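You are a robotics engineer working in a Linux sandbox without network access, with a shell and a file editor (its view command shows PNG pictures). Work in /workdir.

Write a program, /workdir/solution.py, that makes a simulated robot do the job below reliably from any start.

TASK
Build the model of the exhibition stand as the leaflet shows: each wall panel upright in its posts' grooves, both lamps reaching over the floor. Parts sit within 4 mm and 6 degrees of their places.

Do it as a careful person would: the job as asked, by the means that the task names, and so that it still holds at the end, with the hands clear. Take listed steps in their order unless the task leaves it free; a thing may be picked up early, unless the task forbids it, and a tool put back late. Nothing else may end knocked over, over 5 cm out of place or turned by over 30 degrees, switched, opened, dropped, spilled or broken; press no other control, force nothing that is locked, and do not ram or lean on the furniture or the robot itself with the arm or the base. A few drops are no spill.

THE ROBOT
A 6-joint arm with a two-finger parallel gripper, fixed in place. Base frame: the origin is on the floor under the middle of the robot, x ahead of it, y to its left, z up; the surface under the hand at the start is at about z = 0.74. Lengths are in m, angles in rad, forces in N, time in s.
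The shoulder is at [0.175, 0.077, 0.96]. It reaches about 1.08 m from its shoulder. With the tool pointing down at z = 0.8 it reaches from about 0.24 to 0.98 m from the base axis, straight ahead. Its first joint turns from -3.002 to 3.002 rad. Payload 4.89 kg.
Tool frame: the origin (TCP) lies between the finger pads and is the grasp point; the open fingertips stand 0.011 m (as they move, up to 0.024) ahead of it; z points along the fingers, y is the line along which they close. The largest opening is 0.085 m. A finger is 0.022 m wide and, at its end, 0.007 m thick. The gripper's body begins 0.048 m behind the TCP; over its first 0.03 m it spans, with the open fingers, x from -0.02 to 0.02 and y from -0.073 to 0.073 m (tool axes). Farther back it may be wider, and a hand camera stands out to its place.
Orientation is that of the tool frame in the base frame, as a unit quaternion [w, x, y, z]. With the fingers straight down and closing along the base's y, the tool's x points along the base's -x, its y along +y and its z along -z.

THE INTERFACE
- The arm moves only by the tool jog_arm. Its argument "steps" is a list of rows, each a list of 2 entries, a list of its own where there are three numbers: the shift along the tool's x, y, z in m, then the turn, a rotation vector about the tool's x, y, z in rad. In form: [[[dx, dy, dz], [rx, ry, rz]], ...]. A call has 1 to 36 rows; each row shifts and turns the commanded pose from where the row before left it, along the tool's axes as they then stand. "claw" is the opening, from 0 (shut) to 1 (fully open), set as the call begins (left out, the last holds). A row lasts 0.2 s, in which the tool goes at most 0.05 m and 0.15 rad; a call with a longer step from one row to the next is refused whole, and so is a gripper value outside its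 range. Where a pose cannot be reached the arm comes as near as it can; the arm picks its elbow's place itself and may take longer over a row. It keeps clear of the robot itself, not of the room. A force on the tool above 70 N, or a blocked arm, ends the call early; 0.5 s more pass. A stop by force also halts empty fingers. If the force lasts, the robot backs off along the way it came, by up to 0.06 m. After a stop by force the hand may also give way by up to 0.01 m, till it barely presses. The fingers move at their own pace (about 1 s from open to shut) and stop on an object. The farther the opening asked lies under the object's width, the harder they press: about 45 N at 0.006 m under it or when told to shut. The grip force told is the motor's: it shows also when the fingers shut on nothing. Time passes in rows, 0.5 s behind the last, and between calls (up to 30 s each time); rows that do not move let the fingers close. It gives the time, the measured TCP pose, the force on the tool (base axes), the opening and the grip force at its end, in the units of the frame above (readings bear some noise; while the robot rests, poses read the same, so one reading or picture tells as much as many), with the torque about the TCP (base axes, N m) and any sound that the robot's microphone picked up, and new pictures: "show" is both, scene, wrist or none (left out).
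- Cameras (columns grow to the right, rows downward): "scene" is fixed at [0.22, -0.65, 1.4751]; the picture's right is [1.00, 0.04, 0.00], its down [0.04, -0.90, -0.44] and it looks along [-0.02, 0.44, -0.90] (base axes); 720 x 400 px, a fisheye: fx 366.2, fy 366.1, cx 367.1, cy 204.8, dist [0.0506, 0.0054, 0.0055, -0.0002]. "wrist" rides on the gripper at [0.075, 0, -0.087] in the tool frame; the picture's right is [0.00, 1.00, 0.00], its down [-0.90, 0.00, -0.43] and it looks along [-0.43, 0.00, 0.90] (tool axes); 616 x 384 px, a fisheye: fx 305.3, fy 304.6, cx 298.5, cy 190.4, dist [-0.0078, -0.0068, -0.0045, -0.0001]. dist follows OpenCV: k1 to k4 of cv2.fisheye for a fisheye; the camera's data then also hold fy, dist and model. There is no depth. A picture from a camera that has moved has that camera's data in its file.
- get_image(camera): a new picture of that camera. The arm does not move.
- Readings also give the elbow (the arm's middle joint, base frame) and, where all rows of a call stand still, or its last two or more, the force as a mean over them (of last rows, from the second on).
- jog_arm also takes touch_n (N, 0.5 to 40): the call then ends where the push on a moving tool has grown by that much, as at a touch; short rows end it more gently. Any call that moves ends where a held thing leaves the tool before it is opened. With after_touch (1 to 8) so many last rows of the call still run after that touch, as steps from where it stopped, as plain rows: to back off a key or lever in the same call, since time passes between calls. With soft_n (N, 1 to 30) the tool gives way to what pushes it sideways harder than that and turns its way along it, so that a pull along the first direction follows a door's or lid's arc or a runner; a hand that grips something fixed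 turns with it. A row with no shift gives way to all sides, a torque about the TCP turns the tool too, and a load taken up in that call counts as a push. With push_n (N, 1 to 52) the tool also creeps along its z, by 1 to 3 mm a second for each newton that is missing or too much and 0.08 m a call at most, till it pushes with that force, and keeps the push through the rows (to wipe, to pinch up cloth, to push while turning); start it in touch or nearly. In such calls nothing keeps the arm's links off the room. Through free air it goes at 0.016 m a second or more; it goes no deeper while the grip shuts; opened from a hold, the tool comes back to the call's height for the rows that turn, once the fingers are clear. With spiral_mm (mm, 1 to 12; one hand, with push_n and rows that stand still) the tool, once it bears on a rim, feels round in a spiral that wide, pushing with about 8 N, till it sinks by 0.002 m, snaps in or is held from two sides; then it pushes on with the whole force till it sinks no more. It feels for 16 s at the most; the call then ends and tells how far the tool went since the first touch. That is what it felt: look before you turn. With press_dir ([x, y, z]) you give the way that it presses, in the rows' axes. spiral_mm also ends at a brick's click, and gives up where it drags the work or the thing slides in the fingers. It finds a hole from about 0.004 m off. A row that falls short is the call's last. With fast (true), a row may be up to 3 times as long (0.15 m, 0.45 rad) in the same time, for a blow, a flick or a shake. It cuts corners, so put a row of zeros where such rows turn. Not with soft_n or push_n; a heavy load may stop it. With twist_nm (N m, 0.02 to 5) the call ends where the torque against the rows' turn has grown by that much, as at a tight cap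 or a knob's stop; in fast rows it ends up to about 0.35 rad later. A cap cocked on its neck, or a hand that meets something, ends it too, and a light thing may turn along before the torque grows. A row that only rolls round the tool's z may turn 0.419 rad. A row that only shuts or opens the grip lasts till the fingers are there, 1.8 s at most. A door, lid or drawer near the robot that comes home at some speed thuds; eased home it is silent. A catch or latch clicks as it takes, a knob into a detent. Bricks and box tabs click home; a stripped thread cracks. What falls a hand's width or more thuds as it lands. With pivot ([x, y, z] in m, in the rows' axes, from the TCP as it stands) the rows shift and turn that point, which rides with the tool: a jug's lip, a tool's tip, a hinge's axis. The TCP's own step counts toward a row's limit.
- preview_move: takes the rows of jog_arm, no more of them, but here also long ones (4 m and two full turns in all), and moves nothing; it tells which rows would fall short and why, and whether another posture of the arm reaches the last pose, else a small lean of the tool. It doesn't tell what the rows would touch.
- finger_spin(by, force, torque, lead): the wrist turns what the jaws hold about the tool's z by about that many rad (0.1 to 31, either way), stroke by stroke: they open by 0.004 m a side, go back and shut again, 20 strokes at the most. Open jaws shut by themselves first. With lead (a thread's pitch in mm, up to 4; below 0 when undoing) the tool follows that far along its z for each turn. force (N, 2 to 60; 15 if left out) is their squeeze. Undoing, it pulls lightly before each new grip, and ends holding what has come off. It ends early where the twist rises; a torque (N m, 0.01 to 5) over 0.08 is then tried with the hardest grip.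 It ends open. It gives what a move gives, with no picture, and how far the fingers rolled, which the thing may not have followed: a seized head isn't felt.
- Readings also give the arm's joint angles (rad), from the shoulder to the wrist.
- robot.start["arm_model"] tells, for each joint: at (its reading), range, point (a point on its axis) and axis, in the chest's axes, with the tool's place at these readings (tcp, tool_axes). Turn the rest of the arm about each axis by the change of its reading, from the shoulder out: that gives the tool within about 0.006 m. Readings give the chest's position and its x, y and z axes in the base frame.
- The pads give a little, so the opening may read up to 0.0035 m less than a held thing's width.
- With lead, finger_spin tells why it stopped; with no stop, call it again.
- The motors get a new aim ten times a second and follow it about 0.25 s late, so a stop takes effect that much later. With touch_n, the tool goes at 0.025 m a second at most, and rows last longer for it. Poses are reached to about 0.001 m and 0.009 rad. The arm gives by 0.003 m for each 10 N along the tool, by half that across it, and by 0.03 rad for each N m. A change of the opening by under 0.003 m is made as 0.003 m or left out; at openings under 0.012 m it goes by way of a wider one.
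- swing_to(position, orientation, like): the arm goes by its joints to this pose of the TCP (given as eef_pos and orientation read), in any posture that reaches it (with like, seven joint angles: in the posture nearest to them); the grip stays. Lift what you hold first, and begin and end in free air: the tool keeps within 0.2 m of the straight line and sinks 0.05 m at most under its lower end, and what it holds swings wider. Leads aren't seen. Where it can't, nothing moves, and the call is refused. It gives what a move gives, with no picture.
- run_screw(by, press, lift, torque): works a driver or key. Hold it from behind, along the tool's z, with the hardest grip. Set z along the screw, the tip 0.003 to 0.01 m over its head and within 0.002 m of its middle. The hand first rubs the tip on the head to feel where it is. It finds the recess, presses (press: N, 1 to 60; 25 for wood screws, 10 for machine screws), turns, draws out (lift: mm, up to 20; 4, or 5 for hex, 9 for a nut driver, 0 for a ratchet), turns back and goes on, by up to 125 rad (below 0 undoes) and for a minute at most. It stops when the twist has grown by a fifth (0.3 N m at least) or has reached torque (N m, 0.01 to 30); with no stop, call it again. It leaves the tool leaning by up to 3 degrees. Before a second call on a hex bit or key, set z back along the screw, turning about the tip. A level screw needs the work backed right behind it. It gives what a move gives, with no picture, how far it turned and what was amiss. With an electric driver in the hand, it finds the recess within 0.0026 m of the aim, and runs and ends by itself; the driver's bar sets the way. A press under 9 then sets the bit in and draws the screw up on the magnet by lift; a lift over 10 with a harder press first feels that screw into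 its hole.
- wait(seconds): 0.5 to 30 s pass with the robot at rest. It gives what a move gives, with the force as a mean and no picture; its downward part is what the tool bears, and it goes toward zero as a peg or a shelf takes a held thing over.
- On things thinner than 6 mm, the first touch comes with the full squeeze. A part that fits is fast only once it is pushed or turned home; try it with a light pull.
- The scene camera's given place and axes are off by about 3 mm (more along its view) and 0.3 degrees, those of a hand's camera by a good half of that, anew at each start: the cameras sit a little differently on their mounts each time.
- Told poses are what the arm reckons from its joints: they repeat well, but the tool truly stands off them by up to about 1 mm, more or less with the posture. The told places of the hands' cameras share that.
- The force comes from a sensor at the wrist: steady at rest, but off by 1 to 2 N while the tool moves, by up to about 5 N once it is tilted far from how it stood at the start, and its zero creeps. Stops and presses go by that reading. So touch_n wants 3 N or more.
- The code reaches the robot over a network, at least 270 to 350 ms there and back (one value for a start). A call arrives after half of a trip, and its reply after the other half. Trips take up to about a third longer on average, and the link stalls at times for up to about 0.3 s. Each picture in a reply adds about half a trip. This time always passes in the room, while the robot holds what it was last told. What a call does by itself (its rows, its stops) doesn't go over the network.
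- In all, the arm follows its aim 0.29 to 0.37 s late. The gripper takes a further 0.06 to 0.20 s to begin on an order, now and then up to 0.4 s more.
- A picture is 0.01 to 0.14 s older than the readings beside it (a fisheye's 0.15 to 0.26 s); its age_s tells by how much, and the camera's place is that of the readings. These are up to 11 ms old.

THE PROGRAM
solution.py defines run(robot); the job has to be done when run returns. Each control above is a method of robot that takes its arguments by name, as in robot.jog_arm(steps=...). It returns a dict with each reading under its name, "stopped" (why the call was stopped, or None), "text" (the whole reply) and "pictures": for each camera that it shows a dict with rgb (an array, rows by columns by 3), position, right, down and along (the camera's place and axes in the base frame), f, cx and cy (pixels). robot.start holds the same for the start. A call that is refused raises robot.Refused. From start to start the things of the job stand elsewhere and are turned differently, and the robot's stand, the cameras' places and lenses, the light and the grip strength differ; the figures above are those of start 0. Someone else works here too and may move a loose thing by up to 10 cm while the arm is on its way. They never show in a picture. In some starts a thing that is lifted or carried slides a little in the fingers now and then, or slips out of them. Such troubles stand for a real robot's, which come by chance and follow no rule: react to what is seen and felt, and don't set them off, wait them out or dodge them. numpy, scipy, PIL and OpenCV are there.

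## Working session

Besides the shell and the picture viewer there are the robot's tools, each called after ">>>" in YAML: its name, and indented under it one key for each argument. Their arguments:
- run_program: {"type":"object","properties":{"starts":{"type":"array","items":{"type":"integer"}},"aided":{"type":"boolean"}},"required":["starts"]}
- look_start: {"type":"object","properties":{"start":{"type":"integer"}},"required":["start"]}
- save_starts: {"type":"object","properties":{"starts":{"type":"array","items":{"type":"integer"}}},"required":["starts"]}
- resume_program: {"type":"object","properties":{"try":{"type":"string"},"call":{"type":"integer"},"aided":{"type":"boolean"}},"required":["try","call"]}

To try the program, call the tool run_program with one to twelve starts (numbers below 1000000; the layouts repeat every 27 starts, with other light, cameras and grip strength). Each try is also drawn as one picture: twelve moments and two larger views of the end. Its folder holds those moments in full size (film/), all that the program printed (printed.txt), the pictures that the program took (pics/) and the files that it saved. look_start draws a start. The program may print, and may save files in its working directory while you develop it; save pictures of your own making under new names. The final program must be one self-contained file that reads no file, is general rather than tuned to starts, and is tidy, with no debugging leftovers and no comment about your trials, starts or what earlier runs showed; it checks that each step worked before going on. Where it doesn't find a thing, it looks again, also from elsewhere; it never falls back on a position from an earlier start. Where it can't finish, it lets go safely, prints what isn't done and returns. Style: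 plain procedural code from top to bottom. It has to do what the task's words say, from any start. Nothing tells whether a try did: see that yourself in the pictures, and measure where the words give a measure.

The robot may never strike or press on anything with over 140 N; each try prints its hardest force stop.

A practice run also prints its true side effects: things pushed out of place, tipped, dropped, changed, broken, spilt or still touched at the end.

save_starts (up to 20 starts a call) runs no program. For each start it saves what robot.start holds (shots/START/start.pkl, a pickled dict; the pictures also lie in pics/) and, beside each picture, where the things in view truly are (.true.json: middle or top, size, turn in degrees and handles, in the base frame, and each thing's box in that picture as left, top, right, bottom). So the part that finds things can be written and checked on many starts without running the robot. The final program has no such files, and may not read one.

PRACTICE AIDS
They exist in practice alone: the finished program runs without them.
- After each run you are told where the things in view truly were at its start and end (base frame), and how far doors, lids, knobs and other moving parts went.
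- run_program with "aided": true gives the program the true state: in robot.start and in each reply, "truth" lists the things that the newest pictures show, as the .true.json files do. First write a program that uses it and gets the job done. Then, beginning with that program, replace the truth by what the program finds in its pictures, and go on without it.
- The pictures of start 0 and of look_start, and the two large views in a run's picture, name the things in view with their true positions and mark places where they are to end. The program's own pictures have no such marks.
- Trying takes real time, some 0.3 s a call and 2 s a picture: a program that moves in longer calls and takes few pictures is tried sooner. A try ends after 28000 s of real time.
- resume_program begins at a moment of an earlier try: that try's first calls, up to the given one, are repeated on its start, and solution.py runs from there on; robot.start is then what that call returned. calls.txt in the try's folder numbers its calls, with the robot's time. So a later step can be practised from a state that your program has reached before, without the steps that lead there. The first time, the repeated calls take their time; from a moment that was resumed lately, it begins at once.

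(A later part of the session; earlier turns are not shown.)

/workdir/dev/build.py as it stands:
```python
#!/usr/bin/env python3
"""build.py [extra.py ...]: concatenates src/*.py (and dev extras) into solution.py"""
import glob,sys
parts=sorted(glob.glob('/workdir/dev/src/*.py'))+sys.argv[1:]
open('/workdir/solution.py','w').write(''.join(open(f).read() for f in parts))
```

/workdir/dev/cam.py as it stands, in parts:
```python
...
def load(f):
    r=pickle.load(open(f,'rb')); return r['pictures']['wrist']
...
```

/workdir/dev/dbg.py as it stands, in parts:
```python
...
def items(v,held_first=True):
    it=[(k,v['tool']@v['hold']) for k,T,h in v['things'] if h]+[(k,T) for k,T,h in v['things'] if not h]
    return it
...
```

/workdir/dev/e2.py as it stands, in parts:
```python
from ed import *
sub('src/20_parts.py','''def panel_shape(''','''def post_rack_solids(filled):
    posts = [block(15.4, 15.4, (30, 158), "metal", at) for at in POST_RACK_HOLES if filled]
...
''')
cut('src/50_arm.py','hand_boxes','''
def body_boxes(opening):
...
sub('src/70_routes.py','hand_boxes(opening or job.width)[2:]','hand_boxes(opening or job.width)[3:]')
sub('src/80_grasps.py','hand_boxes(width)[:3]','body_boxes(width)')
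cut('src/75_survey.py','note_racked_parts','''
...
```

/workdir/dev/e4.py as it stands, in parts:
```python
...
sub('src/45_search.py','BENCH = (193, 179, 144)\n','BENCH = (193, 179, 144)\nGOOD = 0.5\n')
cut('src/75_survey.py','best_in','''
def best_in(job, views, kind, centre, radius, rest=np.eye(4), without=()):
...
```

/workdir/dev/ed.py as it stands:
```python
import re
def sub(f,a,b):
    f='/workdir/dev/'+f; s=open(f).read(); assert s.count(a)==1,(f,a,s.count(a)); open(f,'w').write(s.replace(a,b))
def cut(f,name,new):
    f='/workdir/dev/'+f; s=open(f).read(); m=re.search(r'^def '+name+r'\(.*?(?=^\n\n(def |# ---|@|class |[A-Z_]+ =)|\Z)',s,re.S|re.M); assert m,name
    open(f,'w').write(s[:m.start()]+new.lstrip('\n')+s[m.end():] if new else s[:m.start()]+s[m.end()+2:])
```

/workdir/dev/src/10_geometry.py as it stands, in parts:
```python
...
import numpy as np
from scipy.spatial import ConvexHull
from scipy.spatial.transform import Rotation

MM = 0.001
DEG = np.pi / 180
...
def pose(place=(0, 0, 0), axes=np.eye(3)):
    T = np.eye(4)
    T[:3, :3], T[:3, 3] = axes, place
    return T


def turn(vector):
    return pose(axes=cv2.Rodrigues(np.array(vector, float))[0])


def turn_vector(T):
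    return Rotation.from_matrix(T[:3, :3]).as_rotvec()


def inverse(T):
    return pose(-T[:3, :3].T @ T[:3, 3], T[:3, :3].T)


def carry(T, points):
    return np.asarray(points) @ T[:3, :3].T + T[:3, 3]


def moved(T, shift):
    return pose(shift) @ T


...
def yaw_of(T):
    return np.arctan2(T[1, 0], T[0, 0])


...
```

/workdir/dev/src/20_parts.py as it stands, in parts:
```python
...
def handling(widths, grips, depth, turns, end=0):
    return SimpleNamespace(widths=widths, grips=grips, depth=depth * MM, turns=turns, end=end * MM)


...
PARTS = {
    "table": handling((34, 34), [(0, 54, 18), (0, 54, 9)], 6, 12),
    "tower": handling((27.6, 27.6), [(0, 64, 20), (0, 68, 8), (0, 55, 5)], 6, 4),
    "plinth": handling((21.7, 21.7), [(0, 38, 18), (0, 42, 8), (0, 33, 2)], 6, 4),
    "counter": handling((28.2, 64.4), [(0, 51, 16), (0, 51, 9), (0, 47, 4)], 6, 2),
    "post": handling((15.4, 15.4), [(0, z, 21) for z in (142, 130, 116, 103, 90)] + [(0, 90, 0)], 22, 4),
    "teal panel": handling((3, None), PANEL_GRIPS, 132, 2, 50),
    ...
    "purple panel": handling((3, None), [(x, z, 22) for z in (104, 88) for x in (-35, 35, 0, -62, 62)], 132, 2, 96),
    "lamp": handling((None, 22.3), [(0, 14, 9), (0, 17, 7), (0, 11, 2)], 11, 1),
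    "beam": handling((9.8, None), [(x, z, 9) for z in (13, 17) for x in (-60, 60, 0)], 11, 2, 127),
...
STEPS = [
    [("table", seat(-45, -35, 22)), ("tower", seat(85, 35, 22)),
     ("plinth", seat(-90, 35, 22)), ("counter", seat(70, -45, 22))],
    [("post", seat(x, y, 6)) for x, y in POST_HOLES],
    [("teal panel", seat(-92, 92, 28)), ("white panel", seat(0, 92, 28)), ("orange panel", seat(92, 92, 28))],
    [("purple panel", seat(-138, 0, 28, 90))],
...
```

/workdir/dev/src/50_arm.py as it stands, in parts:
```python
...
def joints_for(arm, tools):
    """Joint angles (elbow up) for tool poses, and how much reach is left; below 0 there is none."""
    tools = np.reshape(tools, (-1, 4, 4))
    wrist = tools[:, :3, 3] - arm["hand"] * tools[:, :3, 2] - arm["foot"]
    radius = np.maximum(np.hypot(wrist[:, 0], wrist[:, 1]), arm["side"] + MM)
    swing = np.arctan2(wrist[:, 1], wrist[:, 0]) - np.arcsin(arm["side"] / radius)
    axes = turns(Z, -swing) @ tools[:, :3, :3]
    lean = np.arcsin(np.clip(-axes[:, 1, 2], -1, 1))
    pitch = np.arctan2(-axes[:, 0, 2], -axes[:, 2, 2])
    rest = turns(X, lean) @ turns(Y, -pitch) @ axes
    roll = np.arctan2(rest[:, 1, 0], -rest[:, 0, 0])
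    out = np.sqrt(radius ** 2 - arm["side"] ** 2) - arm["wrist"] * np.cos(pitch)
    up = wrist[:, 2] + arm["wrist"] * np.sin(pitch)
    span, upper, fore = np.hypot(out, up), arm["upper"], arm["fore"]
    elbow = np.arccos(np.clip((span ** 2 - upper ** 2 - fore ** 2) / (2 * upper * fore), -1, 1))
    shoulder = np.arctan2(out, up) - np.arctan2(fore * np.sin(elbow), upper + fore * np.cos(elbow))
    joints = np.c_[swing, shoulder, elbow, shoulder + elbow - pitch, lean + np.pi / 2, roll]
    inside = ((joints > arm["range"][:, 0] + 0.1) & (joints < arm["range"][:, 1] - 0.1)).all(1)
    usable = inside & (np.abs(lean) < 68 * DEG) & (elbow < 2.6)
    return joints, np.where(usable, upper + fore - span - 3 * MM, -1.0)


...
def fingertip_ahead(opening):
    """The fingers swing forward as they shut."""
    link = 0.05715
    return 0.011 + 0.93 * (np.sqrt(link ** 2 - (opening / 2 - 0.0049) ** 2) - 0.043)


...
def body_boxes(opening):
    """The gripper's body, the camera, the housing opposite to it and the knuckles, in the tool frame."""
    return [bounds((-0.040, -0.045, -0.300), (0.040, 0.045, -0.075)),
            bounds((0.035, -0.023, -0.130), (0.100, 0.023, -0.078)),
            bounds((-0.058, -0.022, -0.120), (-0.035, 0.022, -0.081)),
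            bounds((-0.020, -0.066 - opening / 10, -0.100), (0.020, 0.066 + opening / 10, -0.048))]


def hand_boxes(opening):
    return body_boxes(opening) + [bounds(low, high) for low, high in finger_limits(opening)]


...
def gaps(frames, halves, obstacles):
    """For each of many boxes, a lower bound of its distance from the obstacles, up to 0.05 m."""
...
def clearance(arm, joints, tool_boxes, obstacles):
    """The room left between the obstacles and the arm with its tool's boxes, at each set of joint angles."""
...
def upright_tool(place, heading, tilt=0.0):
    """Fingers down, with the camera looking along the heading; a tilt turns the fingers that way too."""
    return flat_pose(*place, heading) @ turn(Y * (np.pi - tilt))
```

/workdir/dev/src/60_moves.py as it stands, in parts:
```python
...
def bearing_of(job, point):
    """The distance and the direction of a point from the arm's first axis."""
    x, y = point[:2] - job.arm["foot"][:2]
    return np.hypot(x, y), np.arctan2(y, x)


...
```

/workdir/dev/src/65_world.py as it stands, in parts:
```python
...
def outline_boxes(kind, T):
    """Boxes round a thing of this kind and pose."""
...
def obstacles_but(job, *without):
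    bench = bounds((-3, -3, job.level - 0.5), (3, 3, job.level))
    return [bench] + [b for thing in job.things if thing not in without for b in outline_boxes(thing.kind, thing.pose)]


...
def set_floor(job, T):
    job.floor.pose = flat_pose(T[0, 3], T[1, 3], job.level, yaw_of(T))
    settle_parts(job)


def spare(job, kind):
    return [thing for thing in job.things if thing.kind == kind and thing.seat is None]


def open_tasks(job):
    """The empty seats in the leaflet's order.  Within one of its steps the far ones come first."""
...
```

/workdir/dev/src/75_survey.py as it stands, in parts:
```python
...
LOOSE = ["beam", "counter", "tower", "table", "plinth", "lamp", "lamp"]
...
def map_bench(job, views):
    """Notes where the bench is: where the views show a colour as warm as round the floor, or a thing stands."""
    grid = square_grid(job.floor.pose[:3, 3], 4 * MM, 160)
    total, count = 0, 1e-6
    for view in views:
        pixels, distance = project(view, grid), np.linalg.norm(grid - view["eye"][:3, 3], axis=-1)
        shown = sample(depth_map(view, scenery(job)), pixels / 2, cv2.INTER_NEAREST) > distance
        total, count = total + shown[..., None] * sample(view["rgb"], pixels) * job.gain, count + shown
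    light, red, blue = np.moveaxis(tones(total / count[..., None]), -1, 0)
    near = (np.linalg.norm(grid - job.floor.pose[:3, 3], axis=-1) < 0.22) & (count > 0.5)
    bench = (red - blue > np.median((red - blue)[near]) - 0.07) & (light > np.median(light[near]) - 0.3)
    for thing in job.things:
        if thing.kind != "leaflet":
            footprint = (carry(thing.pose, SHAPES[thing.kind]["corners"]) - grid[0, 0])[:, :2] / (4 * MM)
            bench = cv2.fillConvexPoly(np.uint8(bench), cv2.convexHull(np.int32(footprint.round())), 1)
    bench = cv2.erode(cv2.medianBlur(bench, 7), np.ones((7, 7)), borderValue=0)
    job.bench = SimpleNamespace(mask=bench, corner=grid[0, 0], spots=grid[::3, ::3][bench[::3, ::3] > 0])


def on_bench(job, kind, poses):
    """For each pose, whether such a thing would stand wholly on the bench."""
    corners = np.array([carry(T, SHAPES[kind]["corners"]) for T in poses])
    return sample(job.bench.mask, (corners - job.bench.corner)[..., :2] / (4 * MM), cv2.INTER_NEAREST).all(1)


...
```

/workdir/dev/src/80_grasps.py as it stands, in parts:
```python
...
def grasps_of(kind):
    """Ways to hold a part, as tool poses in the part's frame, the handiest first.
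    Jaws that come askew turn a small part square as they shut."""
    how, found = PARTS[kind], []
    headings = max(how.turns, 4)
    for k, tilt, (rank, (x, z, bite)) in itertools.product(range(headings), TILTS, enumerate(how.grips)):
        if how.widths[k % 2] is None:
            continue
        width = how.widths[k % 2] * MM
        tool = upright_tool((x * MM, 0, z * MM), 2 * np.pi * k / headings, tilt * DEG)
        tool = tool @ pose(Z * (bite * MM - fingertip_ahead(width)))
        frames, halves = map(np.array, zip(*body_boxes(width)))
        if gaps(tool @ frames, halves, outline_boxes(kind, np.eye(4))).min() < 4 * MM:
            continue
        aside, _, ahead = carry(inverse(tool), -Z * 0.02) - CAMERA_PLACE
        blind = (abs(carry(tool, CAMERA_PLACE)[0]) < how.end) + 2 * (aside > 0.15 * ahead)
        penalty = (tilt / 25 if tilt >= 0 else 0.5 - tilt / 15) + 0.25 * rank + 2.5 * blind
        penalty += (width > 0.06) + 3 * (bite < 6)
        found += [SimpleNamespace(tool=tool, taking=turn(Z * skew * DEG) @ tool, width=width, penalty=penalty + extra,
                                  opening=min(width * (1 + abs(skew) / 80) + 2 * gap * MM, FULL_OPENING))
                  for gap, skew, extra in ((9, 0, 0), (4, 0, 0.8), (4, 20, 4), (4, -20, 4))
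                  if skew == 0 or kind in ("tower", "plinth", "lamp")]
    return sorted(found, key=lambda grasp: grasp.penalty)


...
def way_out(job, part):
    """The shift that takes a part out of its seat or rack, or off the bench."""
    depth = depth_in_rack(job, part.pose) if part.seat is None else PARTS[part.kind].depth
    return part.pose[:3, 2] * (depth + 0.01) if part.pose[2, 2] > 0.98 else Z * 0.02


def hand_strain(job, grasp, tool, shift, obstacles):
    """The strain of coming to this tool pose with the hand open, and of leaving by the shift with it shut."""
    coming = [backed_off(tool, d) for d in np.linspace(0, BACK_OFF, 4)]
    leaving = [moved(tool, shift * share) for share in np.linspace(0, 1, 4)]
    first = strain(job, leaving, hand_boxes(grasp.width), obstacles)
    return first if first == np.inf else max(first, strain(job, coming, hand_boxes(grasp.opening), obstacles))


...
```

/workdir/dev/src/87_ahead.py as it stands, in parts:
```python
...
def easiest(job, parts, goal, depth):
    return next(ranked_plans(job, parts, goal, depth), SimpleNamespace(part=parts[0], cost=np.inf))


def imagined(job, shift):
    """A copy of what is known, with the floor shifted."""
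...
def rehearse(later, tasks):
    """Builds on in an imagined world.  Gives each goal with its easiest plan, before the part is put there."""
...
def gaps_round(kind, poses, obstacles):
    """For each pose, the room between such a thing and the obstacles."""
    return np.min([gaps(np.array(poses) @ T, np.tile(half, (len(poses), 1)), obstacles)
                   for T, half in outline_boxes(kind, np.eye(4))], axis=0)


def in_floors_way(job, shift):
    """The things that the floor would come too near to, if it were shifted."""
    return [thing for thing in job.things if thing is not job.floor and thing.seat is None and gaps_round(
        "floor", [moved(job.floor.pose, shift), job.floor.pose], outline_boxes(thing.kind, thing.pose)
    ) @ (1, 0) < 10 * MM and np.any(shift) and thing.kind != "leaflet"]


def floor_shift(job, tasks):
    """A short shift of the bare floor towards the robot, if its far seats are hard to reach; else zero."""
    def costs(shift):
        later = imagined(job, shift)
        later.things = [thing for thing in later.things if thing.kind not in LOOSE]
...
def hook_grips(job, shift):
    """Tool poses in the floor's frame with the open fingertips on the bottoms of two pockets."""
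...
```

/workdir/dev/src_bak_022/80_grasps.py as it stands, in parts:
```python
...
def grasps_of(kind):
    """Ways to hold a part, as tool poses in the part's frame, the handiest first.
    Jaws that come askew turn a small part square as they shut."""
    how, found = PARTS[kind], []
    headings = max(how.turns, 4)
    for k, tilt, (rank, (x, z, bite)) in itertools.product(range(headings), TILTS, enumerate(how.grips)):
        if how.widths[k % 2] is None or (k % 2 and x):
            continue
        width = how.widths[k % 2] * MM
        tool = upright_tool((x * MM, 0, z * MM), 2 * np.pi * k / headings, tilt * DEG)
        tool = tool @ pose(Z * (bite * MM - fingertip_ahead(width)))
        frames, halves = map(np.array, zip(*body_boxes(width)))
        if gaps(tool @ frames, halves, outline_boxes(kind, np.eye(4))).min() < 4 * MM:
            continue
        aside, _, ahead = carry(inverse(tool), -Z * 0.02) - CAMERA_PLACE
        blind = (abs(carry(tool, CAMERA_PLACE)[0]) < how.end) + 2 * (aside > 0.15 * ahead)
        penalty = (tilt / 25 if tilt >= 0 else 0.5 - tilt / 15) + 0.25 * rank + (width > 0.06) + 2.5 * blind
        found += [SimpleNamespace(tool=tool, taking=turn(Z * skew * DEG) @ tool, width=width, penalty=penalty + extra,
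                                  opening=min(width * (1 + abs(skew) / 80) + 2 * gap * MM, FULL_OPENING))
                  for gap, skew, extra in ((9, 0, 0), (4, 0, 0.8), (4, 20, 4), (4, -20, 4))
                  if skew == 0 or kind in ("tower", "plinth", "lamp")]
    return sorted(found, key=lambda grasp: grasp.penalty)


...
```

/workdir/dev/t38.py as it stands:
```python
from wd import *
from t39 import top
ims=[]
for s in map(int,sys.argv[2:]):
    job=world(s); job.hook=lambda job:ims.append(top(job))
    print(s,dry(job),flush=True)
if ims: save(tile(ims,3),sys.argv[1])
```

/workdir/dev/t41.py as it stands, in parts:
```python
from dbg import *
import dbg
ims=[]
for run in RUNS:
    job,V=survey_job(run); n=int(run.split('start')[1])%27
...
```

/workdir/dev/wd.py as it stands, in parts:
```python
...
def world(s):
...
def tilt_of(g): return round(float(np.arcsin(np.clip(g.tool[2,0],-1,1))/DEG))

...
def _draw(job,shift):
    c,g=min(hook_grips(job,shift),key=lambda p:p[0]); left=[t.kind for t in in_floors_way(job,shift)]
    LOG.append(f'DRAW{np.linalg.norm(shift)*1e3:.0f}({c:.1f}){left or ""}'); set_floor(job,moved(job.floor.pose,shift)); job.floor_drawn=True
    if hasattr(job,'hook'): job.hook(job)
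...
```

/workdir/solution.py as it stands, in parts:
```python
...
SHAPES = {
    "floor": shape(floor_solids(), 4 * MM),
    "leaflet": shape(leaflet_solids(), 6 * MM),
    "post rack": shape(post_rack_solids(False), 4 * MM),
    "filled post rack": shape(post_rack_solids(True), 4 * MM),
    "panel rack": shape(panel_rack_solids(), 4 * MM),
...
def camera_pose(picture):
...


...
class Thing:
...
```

View /workdir/dev/m.png

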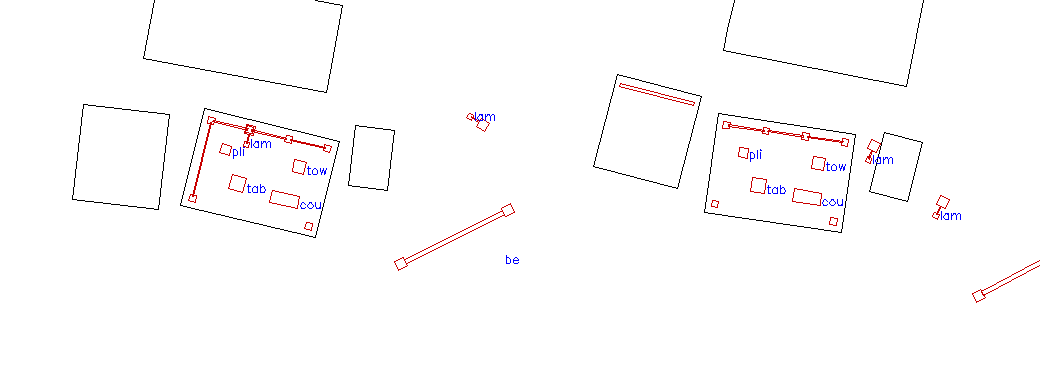

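```bash
cd /workdir/dev; cat > t43.py <<'EOF'
from wd import *
job=world(17); print(job.arm)
for k,S in open_tasks(job)[:13]:
    p=spare(job,k)[0]; p.seat=S
b=bearing_of(job,job.floor.pose[:3,3])[1]
set_floor(job,moved(job.floor.pose,-.044*turn(Z*b)[:3,0]))
kind='purple panel'; part=spare(job,kind)[0]; obs=obstacles_but(job,part); sh=way_out(job,part); goal=job.floor.pose@STEPS[3][0][1]
for h in (0,180):
  for x in (-70,-62,-48,-35,-20,0,20,35,48,62,70):
    o=''
    for tilt in (-52,-45,-37,-30,-22,-15,0,15,22,26,30,37,45):
        tool=upright_tool((x*MM,0,.104),h*DEG,tilt*DEG)@pose(Z*(.022-fingertip_ahead(.003)))
        g=SimpleNamespace(width=.003,opening=.011)
        a=hand_strain(job,g,part.pose@tool,sh,obs); bb=min(hand_strain(job,g,goal@turn(Z*np.pi*k)@tool,Z*.141,obs) for k in (0,1))
        o+=f' {tilt:3d}:'+('P' if a<9 else '.')+('G' if bb<9 else '.')+(f'{a+bb:.0f}' if a+bb<19 else ' ')
    print(h,f'{x:3d}',o)
job=world(2); part=max(spare(job,'lamp'),key=lambda t:bearing_of(job,t.pose[:3,3])[0]); obs=obstacles_but(job,part)
r,b=bearing_of(job,part.pose[:3,3]); print('lamp yaw vs radial',(yaw_of(part.pose)-b)/DEG)
for h in range(0,360,15):
    o=''
    for tilt in (-60,-52,-45,-37,-30,30,37,45,52,60):
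        tool=part.pose@upright_tool((0,0,.017),h*DEG,tilt*DEG)@pose(Z*(.007-fingertip_ahead(.022)))
        J,re=joints_for(job.arm,tool); o+=f' {tilt}:{re[0]*1e3:4.0f}/{clearance(job.arm,J,hand_boxes(.022),obs)[0]*1e3:3.0f}' if re[0]>0 else ''
    if o: print(h,o)
EOF
python3 t43.py
```

```text
{'foot': array([0.06, 0.  , 0.96]), 'upper': np.float64(0.4250171092814807), 'fore': np.float64(0.39195683088243594), 'side': np.float64(0.13402386000000002), 'wrist': np.float64(0.10006782158024193), 'hand': np.float64(0.2420771), 'range': array([[-2.9671,  2.9671],
       [-1.6581,  1.9548],
       [ 0.0349,  2.8623],
       [-1.1519,  4.7648],
       [-2.9671,  2.9671],
       [-3.0543,  3.0543]])}
0 -70  -52:..  -45:..  -37:..  -30:..  -22:..  -15:..    0:..   15:..   22:..   26:..   30:..   37:..   45:.. 
0 -62  -52:..  -45:..  -37:..  -30:..  -22:.G  -15:.G    0:.G   15:..   22:..   26:..   30:..   37:..   45:.. 
0 -48  -52:..  -45:..  -37:..  -30:..  -22:.G  -15:.G    0:.G   15:.G   22:.G   26:..   30:..   37:..   45:.. 
0 -35  -52:..  -45:..  -37:..  -30:..  -22:.G  -15:.G    0:.G   15:.G   22:.G   26:.G   30:.G   37:.G   45:.. 
0 -20  -52:..  -45:..  -37:..  -30:..  -22:..  -15:.G    0:.G   15:.G   22:.G   26:.G   30:.G   37:.G   45:.. 
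0   0  -52:..  -45:..  -37:..  -30:..  -22:..  -15:.G    0:.G   15:.G   22:.G   26:.G   30:.G   37:..   45:.. 
0  20  -52:..  -45:..  -37:..  -30:..  -22:..  -15:..    0:.G   15:.G   22:.G   26:.G   30:..   37:..   45:.. 
0  35  -52:..  -45:..  -37:..  -30:..  -22:..  -15:..    0:.G   15:.G   22:.G   26:..   30:..   37:..   45:P. 
0  48  -52:..  -45:..  -37:..  -30:..  -22:..  -15:..    0:.G   15:.G   22:.G   26:.G   30:..   37:..   45:.. 
0  62  -52:..  -45:..  -37:..  -30:..  -22:..  -15:..    0:.G   15:.G   22:.G   26:.G   30:.G   37:..   45:.. 
0  70  -52:..  -45:..  -37:..  -30:..  -22:..  -15:..    0:..   15:..   22:..   26:..   30:..   37:..   45:.. 
180 -70  -52:..  -45:..  -37:..  -30:..  -22:P.  -15:..    0:..   15:..   22:..   26:..   30:..   37:..   45:.. 
180 -62  -52:..  -45:..  -37:..  -30:P.  -22:P.  -15:..    0:.G   15:.G   22:.G   26:.G   30:.G   37:..   45:.. 
180 -48  -52:..  -45:..  -37:P.  -30:P.  -22:..  -15:..    0:.G   15:.G   22:.G   26:.G   30:..   37:..   45:.. 
180 -35  -52:..  -45:..  -37:P.  -30:P.  -22:..  -15:..    0:.G   15:.G   22:.G   26:..   30:..   37:..   45:.. 
180 -20  -52:..  -45:P.  -37:P.  -30:P.  -22:..  -15:..    0:.G   15:.G   22:.G   26:.G   30:..   37:..   45:.. 
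180   0  -52:..  -45:P.  -37:P.  -30:..  -22:..  -15:.G    0:.G   15:.G   22:.G   26:.G   30:.G   37:..   45:.. 
180  20  -52:P.  -45:P.  -37:..  -30:..  -22:..  -15:.G    0:.G   15:.G   22:.G   26:.G   30:.G   37:.G   45:.. 
180  35  -52:P.  -45:P.  -37:..  -30:..  -22:.G  -15:.G    0:.G   15:.G   22:.G   26:.G   30:.G   37:.G   45:.. 
180  48  -52:P.  -45:..  -37:..  -30:..  -22:.G  -15:.G    0:.G   15:.G   22:.G   26:..   30:..   37:..   45:.. 
180  62  -52:..  -45:..  -37:..  -30:..  -22:.G  -15:.G    0:.G   15:..   22:..   26:..   30:..   37:..   45:.. 
180  70  -52:..  -45:..  -37:..  -30:..  -22:..  -15:..    0:..   15:..   22:..   26:..   30:..   37:..   45:.. 
lamp yaw vs radial -183.0154061614749
15  -60:  66/-11 -52:  65/  3 -45:  57/  4 -37:  42/  4 -30:  24/  5
30  -60:  51/ -5 -52:  51/  3 -45:  45/  4 -37:  31/  4 -30:  14/  5
45  -60:  28/  3 -52:  29/  3 -45:  23/  4 -37:  11/  4
135  45:   1/-46 52:   3/-48
150  30:   4/  5 37:  18/ -2 45:  29/-14 52:  32/-24 60:  30/-37
165  30:  19/  5 37:  35/  4 45:  49/  4 52:  55/-14 60:  55/-50
180  30:  25/  5 37:  44/  4 45:  59/  4 52:  66/-10 60:  67/-23
195  30:  24/  5 37:  42/  4 45:  57/  4 52:  65/ -8 60:  66/-23
210  30:  14/  5 37:  31/  4 45:  45/  4 52:  51/ -4 60:  51/-23
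225  37:  11/  4 45:  23/  4 52:  29/ -4 60:  28/-23
315  -52:   3/-48 -45:   1/-46
330  -60:  30/-37 -52:  32/-24 -45:  29/-14 -37:  18/ -2 -30:   4/  5
```

```bash
cd /workdir/dev; cat > t44.py <<'EOF'
from wd import *
for s in (17,2,5,6):
  job=world(s)
  for k,S in open_tasks(job)[:13]:
    p=spare(job,k)[0]; p.seat=S
  b=bearing_of(job,job.floor.pose[:3,3])[1]
  set_floor(job,moved(job.floor.pose,-.044*turn(Z*b)[:3,0]))
  kind='purple panel'; part=spare(job,kind)[0]; obs=obstacles_but(job,part); sh=way_out(job,part); goal=job.floor.pose@STEPS[3][0][1]
  print(s,bearing_of(job,part.pose[:3,3]),easiest(job,[part],goal,.132).cost)
  if s==17:
   for h,tilt,x in ((180,-22,-62),(180,-30,-48),(180,-30,-35),(180,-37,-20),(180,-37,0),(180,-45,0),(0,45,35),(0,37,20),(0,30,62),(0,22,62)):
    tool=upright_tool((x*MM,0,.104),h*DEG,tilt*DEG)@pose(Z*(.022-fingertip_ahead(.003)))
    J,r=joints_for(job.arm,[part.pose@tool,moved(part.pose@tool,sh),goal@tool,moved(goal@tool,Z*.141),goal@turn(Z*np.pi)@tool,moved(goal@turn(Z*np.pi)@tool,Z*.141)])
    print(h,tilt,x,'roll',J[:,5].round(2),'reach',r.round(3),'gap',(clearance(job.arm,J,hand_boxes(.011),obs)*1e3).round())
EOF
python3 t44.py
```

```text
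17 (np.float64(0.990653523776279), np.float64(1.3299568604427292)) inf
180 -22 -62 roll [ 1.85  1.85 -2.97 -2.97  0.12  0.12] reach [ 0.008  0.004 -1.    -1.    -1.    -1.   ] gap [17. 35.  1. 50. 19. 50.]
180 -30 -48 roll [ 1.85  1.85 -2.98 -2.98  0.11  0.11] reach [ 0.015  0.013 -1.    -1.    -1.    -1.   ] gap [16. 31.  1. 50.  7. 50.]
180 -30 -35 roll [ 1.87  1.87 -2.98 -2.98  0.11  0.11] reach [ 0.01   0.008 -1.    -1.    -1.    -1.   ] gap [27. 42.  9. 50.  9. 50.]
180 -37 -20 roll [ 1.88  1.88 -2.99 -2.99  0.1   0.1 ] reach [ 0.014  0.013 -1.    -1.    -1.    -1.   ] gap [25. 43.  9. 50. 18. 50.]
180 -37 0 roll [ 1.9  1.9 -3.  -3.   0.1  0.1] reach [ 0.006  0.005 -1.    -1.    -1.    -1.   ] gap [45. 50.  3. 50. 16. 50.]
180 -45 0 roll [ 1.9   1.91 -3.01 -3.01  0.09  0.09] reach [ 0.016  0.015 -1.    -1.    -1.    -1.   ] gap [ 38.  41.  -7.  50. -12.  50.]
0 45 35 roll [-1.19 -1.19  0.13  0.13 -3.05 -3.05] reach [ 0.001  0.001  0.231  0.211 -1.    -1.   ] gap [ 36.  36. -31.  50.  -8.  50.]
0 37 20 roll [-1.21 -1.21  0.14  0.14 -3.04 -3.04] reach [-1.    -1.     0.228  0.201 -1.    -1.   ] gap [ 26.  33. -14.  50. -15.  50.]
0 30 62 roll [-1.16 -1.16  0.14  0.14 -3.02 -3.02] reach [-1.    -1.     0.169  0.138 -1.    -1.   ] gap [50. 50.  2. 50.  2. 50.]
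0 22 62 roll [-1.15 -1.15  0.14  0.14 -3.01 -3.01] reach [-1.    -1.     0.142  0.107 -1.    -1.   ] gap [50. 50.  4. 50.  4. 50.]
2 (np.float64(0.9429762483404506), np.float64(1.2371107389852232)) 1.5686517623743312
5 (np.float64(0.9643498536212888), np.float64(1.285439216615241)) 3.521126370997959
6 (np.float64(0.9215379809887264), np.float64(1.1902819815713475)) 1.3139511235873809
```

```bash
cd /workdir/dev; cat > e1.py <<'EOF'
from ed import *
f='src/50_arm.py'
sub(f,'(joints > arm["range"][:, 0] + 0.1) & (joints < arm["range"][:, 1] - 0.1)','(joints > arm["range"][:, 0] + 0.04) & (joints < arm["range"][:, 1] - 0.04)')
f='src/20_parts.py'
sub(f,'handling((None, 22.3), [(0, 14, 9), (0, 17, 7), (0, 11, 2)]','handling((22.3, 22.3), [(0, 14, 9), (0, 17, 7), (0, 11, 2), (-12.5, 12, 4), (12.5, 12, 4)]')
f='src/80_grasps.py'
sub(f,'if how.widths[k % 2] is None:','if how.widths[k % 2] is None or (k % 2 and x):')
sub(f,'''        frames, halves = map(np.array, zip(*body_boxes(width)))
        if gaps(tool @ frames, halves, outline_boxes(kind, np.eye(4))).min() < 4 * MM:
''','''        frames, halves = map(np.array, zip(*(hand_boxes if kind == "lamp" else body_boxes)(width + 8 * MM)))
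        if gaps(tool @ frames, halves, outline_boxes(kind, np.eye(4))).min() < (1.5 if kind == "lamp" else 4) * MM:
''')
sub(f,'if skew == 0 or kind in ("tower", "plinth", "lamp")]','if skew == 0 or (kind in ("tower", "plinth", "lamp") and bite > 6)]')
EOF
python3 e1.py; python3 - <<'EOF'
from wd import *
print([(round(yaw_of(g.tool)/DEG),tilt_of(g),round(g.tool[0,3]*1e3),round(g.opening*1e3),round(g.penalty,1)) for g in grasps_of('lamp') if abs(g.tool[0,1])<.5])
print({k:len(grasps_of(k)) for k in PARTS})
EOF
export OMP_NUM_THREADS=1; (timeout 570 python3 t38.py m1.png 2 5 6 16 0 1 3 4 7 8 9 10 > o1.txt 2>&1 &  timeout 570 python3 t38.py m2.png 13 17 14 21 11 12 15 18 19 20 22 23 > o2.txt 2>&1; wait); cat o1.txt o2.txt
```

```text
[(180, -20, -19, 40, np.float64(4.6)), (180, -25, -21, 40, np.float64(4.8)), (0, -20, 19, 40, np.float64(4.8)), (180, -30, -22, 40, np.float64(5.0)), (0, -25, 21, 40, np.float64(5.0)), (0, -30, 22, 40, np.float64(5.2)), (180, -37, -24, 40, np.float64(5.2)), (180, -20, -19, 30, np.float64(5.4)), (0, -37, 24, 40, np.float64(5.5)), (180, -25, -21, 30, np.float64(5.6)), (0, -20, 19, 30, np.float64(5.6)), (0, 22, -20, 40, np.float64(5.7)), (180, -30, -22, 30, np.float64(5.8)), (0, -25, 21, 30, np.float64(5.8)), (180, -52, -28, 40, np.float64(5.8)), (180, 22, 20, 40, np.float64(6.0)), (0, -30, 22, 30, np.float64(6.0)), (180, -37, -24, 30, np.float64(6.0)), (0, -52, 28, 40, np.float64(6.1)), (180, -60, -30, 40, np.float64(6.2)), (0, 30, -22, 40, np.float64(6.2)), (0, -37, 24, 30, np.float64(6.3)), (0, -60, 30, 40, np.float64(6.4)), (180, 30, 22, 40, np.float64(6.5)), (0, 22, -20, 30, np.float64(6.5)), (180, -52, -28, 30, np.float64(6.6)), (180, 22, 20, 30, np.float64(6.8)), (0, -52, 28, 30, np.float64(6.9)), (180, -60, -30, 30, np.float64(7.0)), (0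, 30, -22, 30, np.float64(7.0)), (0, -60, 30, 30, np.float64(7.2)), (180, 30, 22, 30, np.float64(7.3))]
{'table': 816, 'tower': 680, 'plinth': 680, 'counter': 408, 'post': 624, 'teal panel': 212, 'white panel': 212, 'orange panel': 212, 'purple panel': 500, 'lamp': 372, 'beam': 360}
2 ASIDE:lamp9.0 ASIDE:beam0.9 DRAW44(0.0) left 0 81s
5 ASIDE:beam0.9 DRAW44(0.0) lam3.1/-15 left 0 50s
6 ASIDE:plin0.2 ASIDE:towe5.3 ASIDE:tabl0.1 DRAW44(0.0) left 0 98s
16 ASIDE:post1.7 left 0 29s
0 bea3.6/0 left 0 21s
1 ASIDE:lamp5.6 left 0 36s
3 lam3.3/0 left 0 33s
4 pli3.2/-30 left 0 29s
7 ASIDE:lamp0.4 left 0 39s
8  left 0 25s
9  left 0 30s
10  left 0 26s
13 pos6.4/-52 left 0 43s
17 ASIDE:lamp7.1 ASIDE:beam0.9 DRAW44(0.0) tea4.0/-20 pur7.1/30 left 0 128s
14 ASIDE:lamp4.7 tow4.1/-5 lam3.5/-15 left 0 34s
21 ASIDE:lamp9.0 left 0 37s
11 cou4.1/15 left 0 21s
12 ASIDE:lamp6.0 lam3.4/-5 left 0 33s
15  left 0 21s
18 lam3.5/0 left 0 31s
19 lam3.4/-20 left 0 26s
20  left 0 29s
22  left 0 37s
23  left 0 25s
```

```bash
cd /workdir/dev; cat > e1.py <<'EOF'
from ed import *
f='src/20_parts.py'
sub(f,'[(0, z, 21) for z in (142, 130, 116, 103, 90)] + [(0, 90, 0)]','[(0, 142, 21), (0, 130, 21), (0, 116, 21), (0, 103, 14), (0, 90, 9), (0, 90, 0)]')
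f='src/87_ahead.py'
cut(f,'in_floors_way','''
def in_floors_way(job, shift):
    """The things that the floor would come too near to, if it were shifted."""
    things = []
    for thing in job.things:
        before, after = gaps_round("floor", [job.floor.pose, moved(job.floor.pose, shift)],
                                   outline_boxes(thing.kind, thing.pose))
        if thing is not job.floor and after < min(before - MM, (12 if thing.kind in LOOSE else 4) * MM):
            things.append(thing)
    return things
''')
EOF
python3 e1.py; cat > t45.py <<'EOF'
from wd import *
job=world(13); tasks=open_tasks(job)
bearing = bearing_of(job, job.floor.pose[:3, 3])[1]
for length,side in [(0,0)]+[(l,s) for l in (.03,.044) for s in (0,-.35,.35)]:
    shift=-length * turn(Z * (bearing + side))[:3, 0]
    later = imagined(job, shift); later.things = [thing for thing in later.things if thing.kind not in LOOSE]
    print(length,side,[t.kind for t in in_floors_way(job,shift)],on_bench(job,'floor',[moved(job.floor.pose,shift)]),[(round(float(p.cost),1),tilt_of(p.grasp)) for _,p in rehearse(later,tasks)],round(min(hook_grips(job,shift),key=lambda p:p[0])[0],1))
EOF
python3 t45.py
```

```text
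0 0 [] [False] [(3.9, -60), (0.2, 0), (1.8, 0), (0.1, 0), (1.3, 0), (0.4, -5), (0.4, -5), (0.2, 0), (2.2, -20), (2.2, -30)] 0.0
0.03 0 [] [False] [(3.9, -10), (0.4, -5), (1.8, 0), (0.2, 0), (0.1, 0), (0.1, 0), (0.4, -5), (0.2, 0), (2.2, -20), (2.2, -30)] 0.0
0.03 -0.35 [] [False] [(3.9, -60), (0.0, 0), (1.8, 0), (0.1, 0), (1.3, 0), (0.4, -5), (0.4, -5), (0.2, 0), (2.2, -20), (2.2, -30)] 0.0
0.03 0.35 [] [False] [(3.9, -10), (0.4, -5), (1.8, 0), (0.2, 0), (0.1, 0), (0.1, 0), (0.4, -5), (0.2, 0), (2.2, -20), (2.2, -30)] 0.0
0.044 0 [] [False] [(3.2, -10), (0.4, -5), (1.8, 0), (0.2, 0), (0.1, 0), (0.1, 0), (0.4, -5), (0.2, 0), (2.2, -20), (2.2, -30)] 0.0
0.044 -0.35 [] [False] [(3.4, -10), (0.4, -5), (1.8, 0), (0.2, 0), (0.1, 0), (0.1, 0), (0.4, -5), (0.2, 0), (2.2, -20), (2.2, -30)] 0.0
0.044 0.35 [] [False] [(3.2, -10), (0.4, -5), (1.8, 0), (0.2, 0), (0.0, 0), (0.1, 0), (0.4, -5), (0.2, 0), (2.2, -20), (2.2, -30)] 0.0
```

```bash
cd /workdir/dev; cat > e1.py <<'EOF'
from ed import *
f='src/75_survey.py'
sub(f,'''        if thing.kind != "leaflet":
            footprint = (carry(thing.pose, SHAPES[thing.kind]["corners"]) - grid[0, 0])[:, :2] / (4 * MM)
            bench = cv2.fillConvexPoly(np.uint8(bench), cv2.convexHull(np.int32(footprint.round())), 1)
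    bench = cv2.erode(cv2.medianBlur(bench, 7), np.ones((7, 7)), borderValue=0)
''','''        footprint = (carry(thing.pose, SHAPES[thing.kind]["corners"]) - grid[0, 0])[:, :2] / (4 * MM)
        bench = cv2.fillConvexPoly(np.uint8(bench), cv2.convexHull(np.int32(footprint.round())), 1)
    bench = cv2.erode(np.uint8(binary_fill_holes(cv2.medianBlur(bench, 7))), np.ones((7, 7)), borderValue=0)
''')
sub('src/10_geometry.py','from scipy.spatial import ConvexHull\n','from scipy.ndimage import binary_fill_holes\nfrom scipy.spatial import ConvexHull\n')
EOF
python3 e1.py; python3 t41.py
cat > x_log.py <<'EOF'


# ======== dev logging
import pickle, time, os
np.set_printoptions(suppress=True, linewidth=220, precision=2)
DEV = SimpleNamespace(job=None, n=0, calls=0, t0=time.time(), fits=[], quiet=0, resume=None, stop=None)
def show(T): return f"{(T[:3,3]*1000).round(1)} yaw {yaw_of(T)/DEG:.1f} tilt {(T[:2,2]/DEG).round(1)}"
def tw(T): return f"{(T[:3,3]*1000).round(2)} {(turn_vector(T)/DEG).round(2)}"
def P(*a): print(f"[{DEV.calls}]", *a, file=open('log.txt', 'a'))
class Counting:
    def __init__(s, r): s._r = r
    def __getattr__(s, k):
        v = getattr(s._r, k)
        if k in ('jog_arm', 'preview_move', 'wait', 'get_image'):
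            def f(**kw):
                DEV.calls += 1
                r = v(**kw)
                if k == 'jog_arm':
                    print(DEV.calls, len(kw['steps']), {a: b for a, b in kw.items() if a != 'steps'}, r['eef_pos'], r['contact_force'], r['ft_torque'], r['grip_width'], (r['stopped'] or '')[:60], file=open('jogs.txt', 'a'))
                if k == 'jog_arm' and r['stopped'] and 'as much as was asked' not in r['stopped']: P('   STOPPED', r['stopped'], r['contact_force'], r['grip_width'])
                if k == 'jog_arm':
                    for l in r['text'].split('\n'):
                        if 'sound' in l or 'heard' in l or 'thud' in l: P('   SOUND', l)
                return r
            return f
        return v
def wrap(name, after=None, before=None):
    f = globals()[name]
    def g(*a, **k):
        b = before(*a, **k) if before else None
        try: r = f(*a, **k)
        except Trouble as e:
            if name in ('do_next', 'survey', 'way_to', 'withdraw'): P('  TROUBLE in', name, e)
            raise
        if after: after(r, b, *a, **k)
        return r
    globals()[name] = g
def dump_view(v, job):
    d = {k: x for k, x in v.items() if k not in ('slopes', 'tones', 'rgb', 'truth')}
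    d['png'] = cv2.imencode('.png', v['rgb'])[1]
    d['things'] = [(t.kind, t.pose.copy(), t is job.held) for t in job.things]; d['hold'] = getattr(job, 'hold', None); d['calls'] = DEV.calls
    d['truth'] = job.reply.get('truth'); d['reply'] = {k: x for k, x in job.reply.items() if k not in ('pictures', 'truth')}; d['cam'] = camera_pose(job.reply['pictures']['wrist'])
    os.makedirs('v', exist_ok=True); pickle.dump(d, open(f'v/{DEV.calls:04d}.pkl', 'wb'))
wrap('snap', lambda r, b, job, *a, **k: dump_view(r, job))
wrap('best_in', lambda r, b, job, views, kind, *a, **k: P('  best', kind, round(r[0], 2), show(r[1]) if r[1] is not None else ''))
wrap('calibrate', lambda r, b, *a: P('  calibrate', len(a[0]), show(r[0]), tw(r[1])))
def checkpoint(job):
    if job.held: return
    d = {k: v for k, v in vars(job).items() if k not in ('robot', 'reply', 'grasp')}
    d['things'] = [(t.kind, t.pose, t.seat, t.doubtful) for t in job.things]; d['floor'] = job.things.index(job.floor)
    os.makedirs('c', exist_ok=True); pickle.dump(d, open(f'c/{DEV.calls:04d}.pkl', 'wb'))
def restore(robot, f):
    d = pickle.load(open(f, 'rb')); job = SimpleNamespace(**d); job.robot = robot
    job.things = [Thing(*t) for t in d['things']]; job.floor = job.things[d['floor']]; job.reply = robot.start
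    DEV.calls = int(f[-8:-4]); return job
def _next(job):
    checkpoint(job); P('=====', [k for k, _ in open_tasks(job)][:1], 'held', job.held and job.held.kind, 'doubt', [t.kind for t in job.things if t.doubtful], round(time.time() - DEV.t0), 's')
    if DEV.stop and DEV.stop(job): raise SystemExit
wrap('do_next', None, _next)
wrap('take', lambda r, b, job, plan: P('  took', round(job.width * 1e3, 1), tw(job.grasp.tool @ job.hold)), lambda job, r: P('  plan', r.part.kind, round(float(r.cost), 1), tw(r.grasp.tool), round(r.grasp.opening, 3)))
wrap('way_to'); wrap('survey'); wrap('withdraw')
wrap('set_down', None, lambda job, goal: P('  SET_DOWN', job.held.kind, show(goal)))
wrap('draw_floor', lambda r, b, job, shift: P('  drawn', tw(job.floor.pose @ inverse(b)), show(job.floor.pose)), lambda job, shift: (P('  DRAW', shift * 1e3, show(job.floor.pose)), job.floor.pose)[1])
wrap('confirm', lambda r, b, job, thing, views, *a: P('  confirm', thing.kind, len(views), round(r[0], 2), tw(inverse(thing.pose) @ r[1])))
wrap('measure_hold', lambda r, b, job, view: P('  hold', np.round(r, 2), tw(job.hold @ inverse(b))), lambda job, view: job.hold)
wrap('measure_floor', lambda r, b, job, view, place: P('  floor', r, round(DEV.agree, 2), tw(inverse(b) @ job.floor.pose @ place)), lambda job, view, place: job.floor.pose @ place)
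wrap('measure_seat', lambda r, b, job, view, kind, place: place[2, 3] > 0.027 and P('  seat', tw(inverse(job.floor.pose @ place) @ r)))
wrap('steer', lambda r, b, job, wanted: P('  steer', DEV.calls - b, tw(inverse(wanted) @ job.tool @ job.hold)), lambda *a: DEV.calls)
wrap('poke', lambda r, b, job, goal, depth: P('  POKE', job.held.kind, r, tw(inverse(goal) @ job.tool @ job.hold), job.reply['contact_force']))
def _fit(r, b, *a, **k): DEV.agree = r[1]
wrap('fit', _fit)
_run = run
def run(robot):
    robot = Counting(robot)
    if DEV.resume:
        job = restore(robot, DEV.resume); globals()['begin'] = lambda r: job; globals()['survey'] = lambda j: None
    try: _run(robot)
    except SystemExit: pass
    P('END', round(time.time() - DEV.t0))
EOF
python3 build.py x_log.py; python3 -c "import ast;ast.parse(open('/workdir/solution.py').read())"
```

```text
(no output)
```

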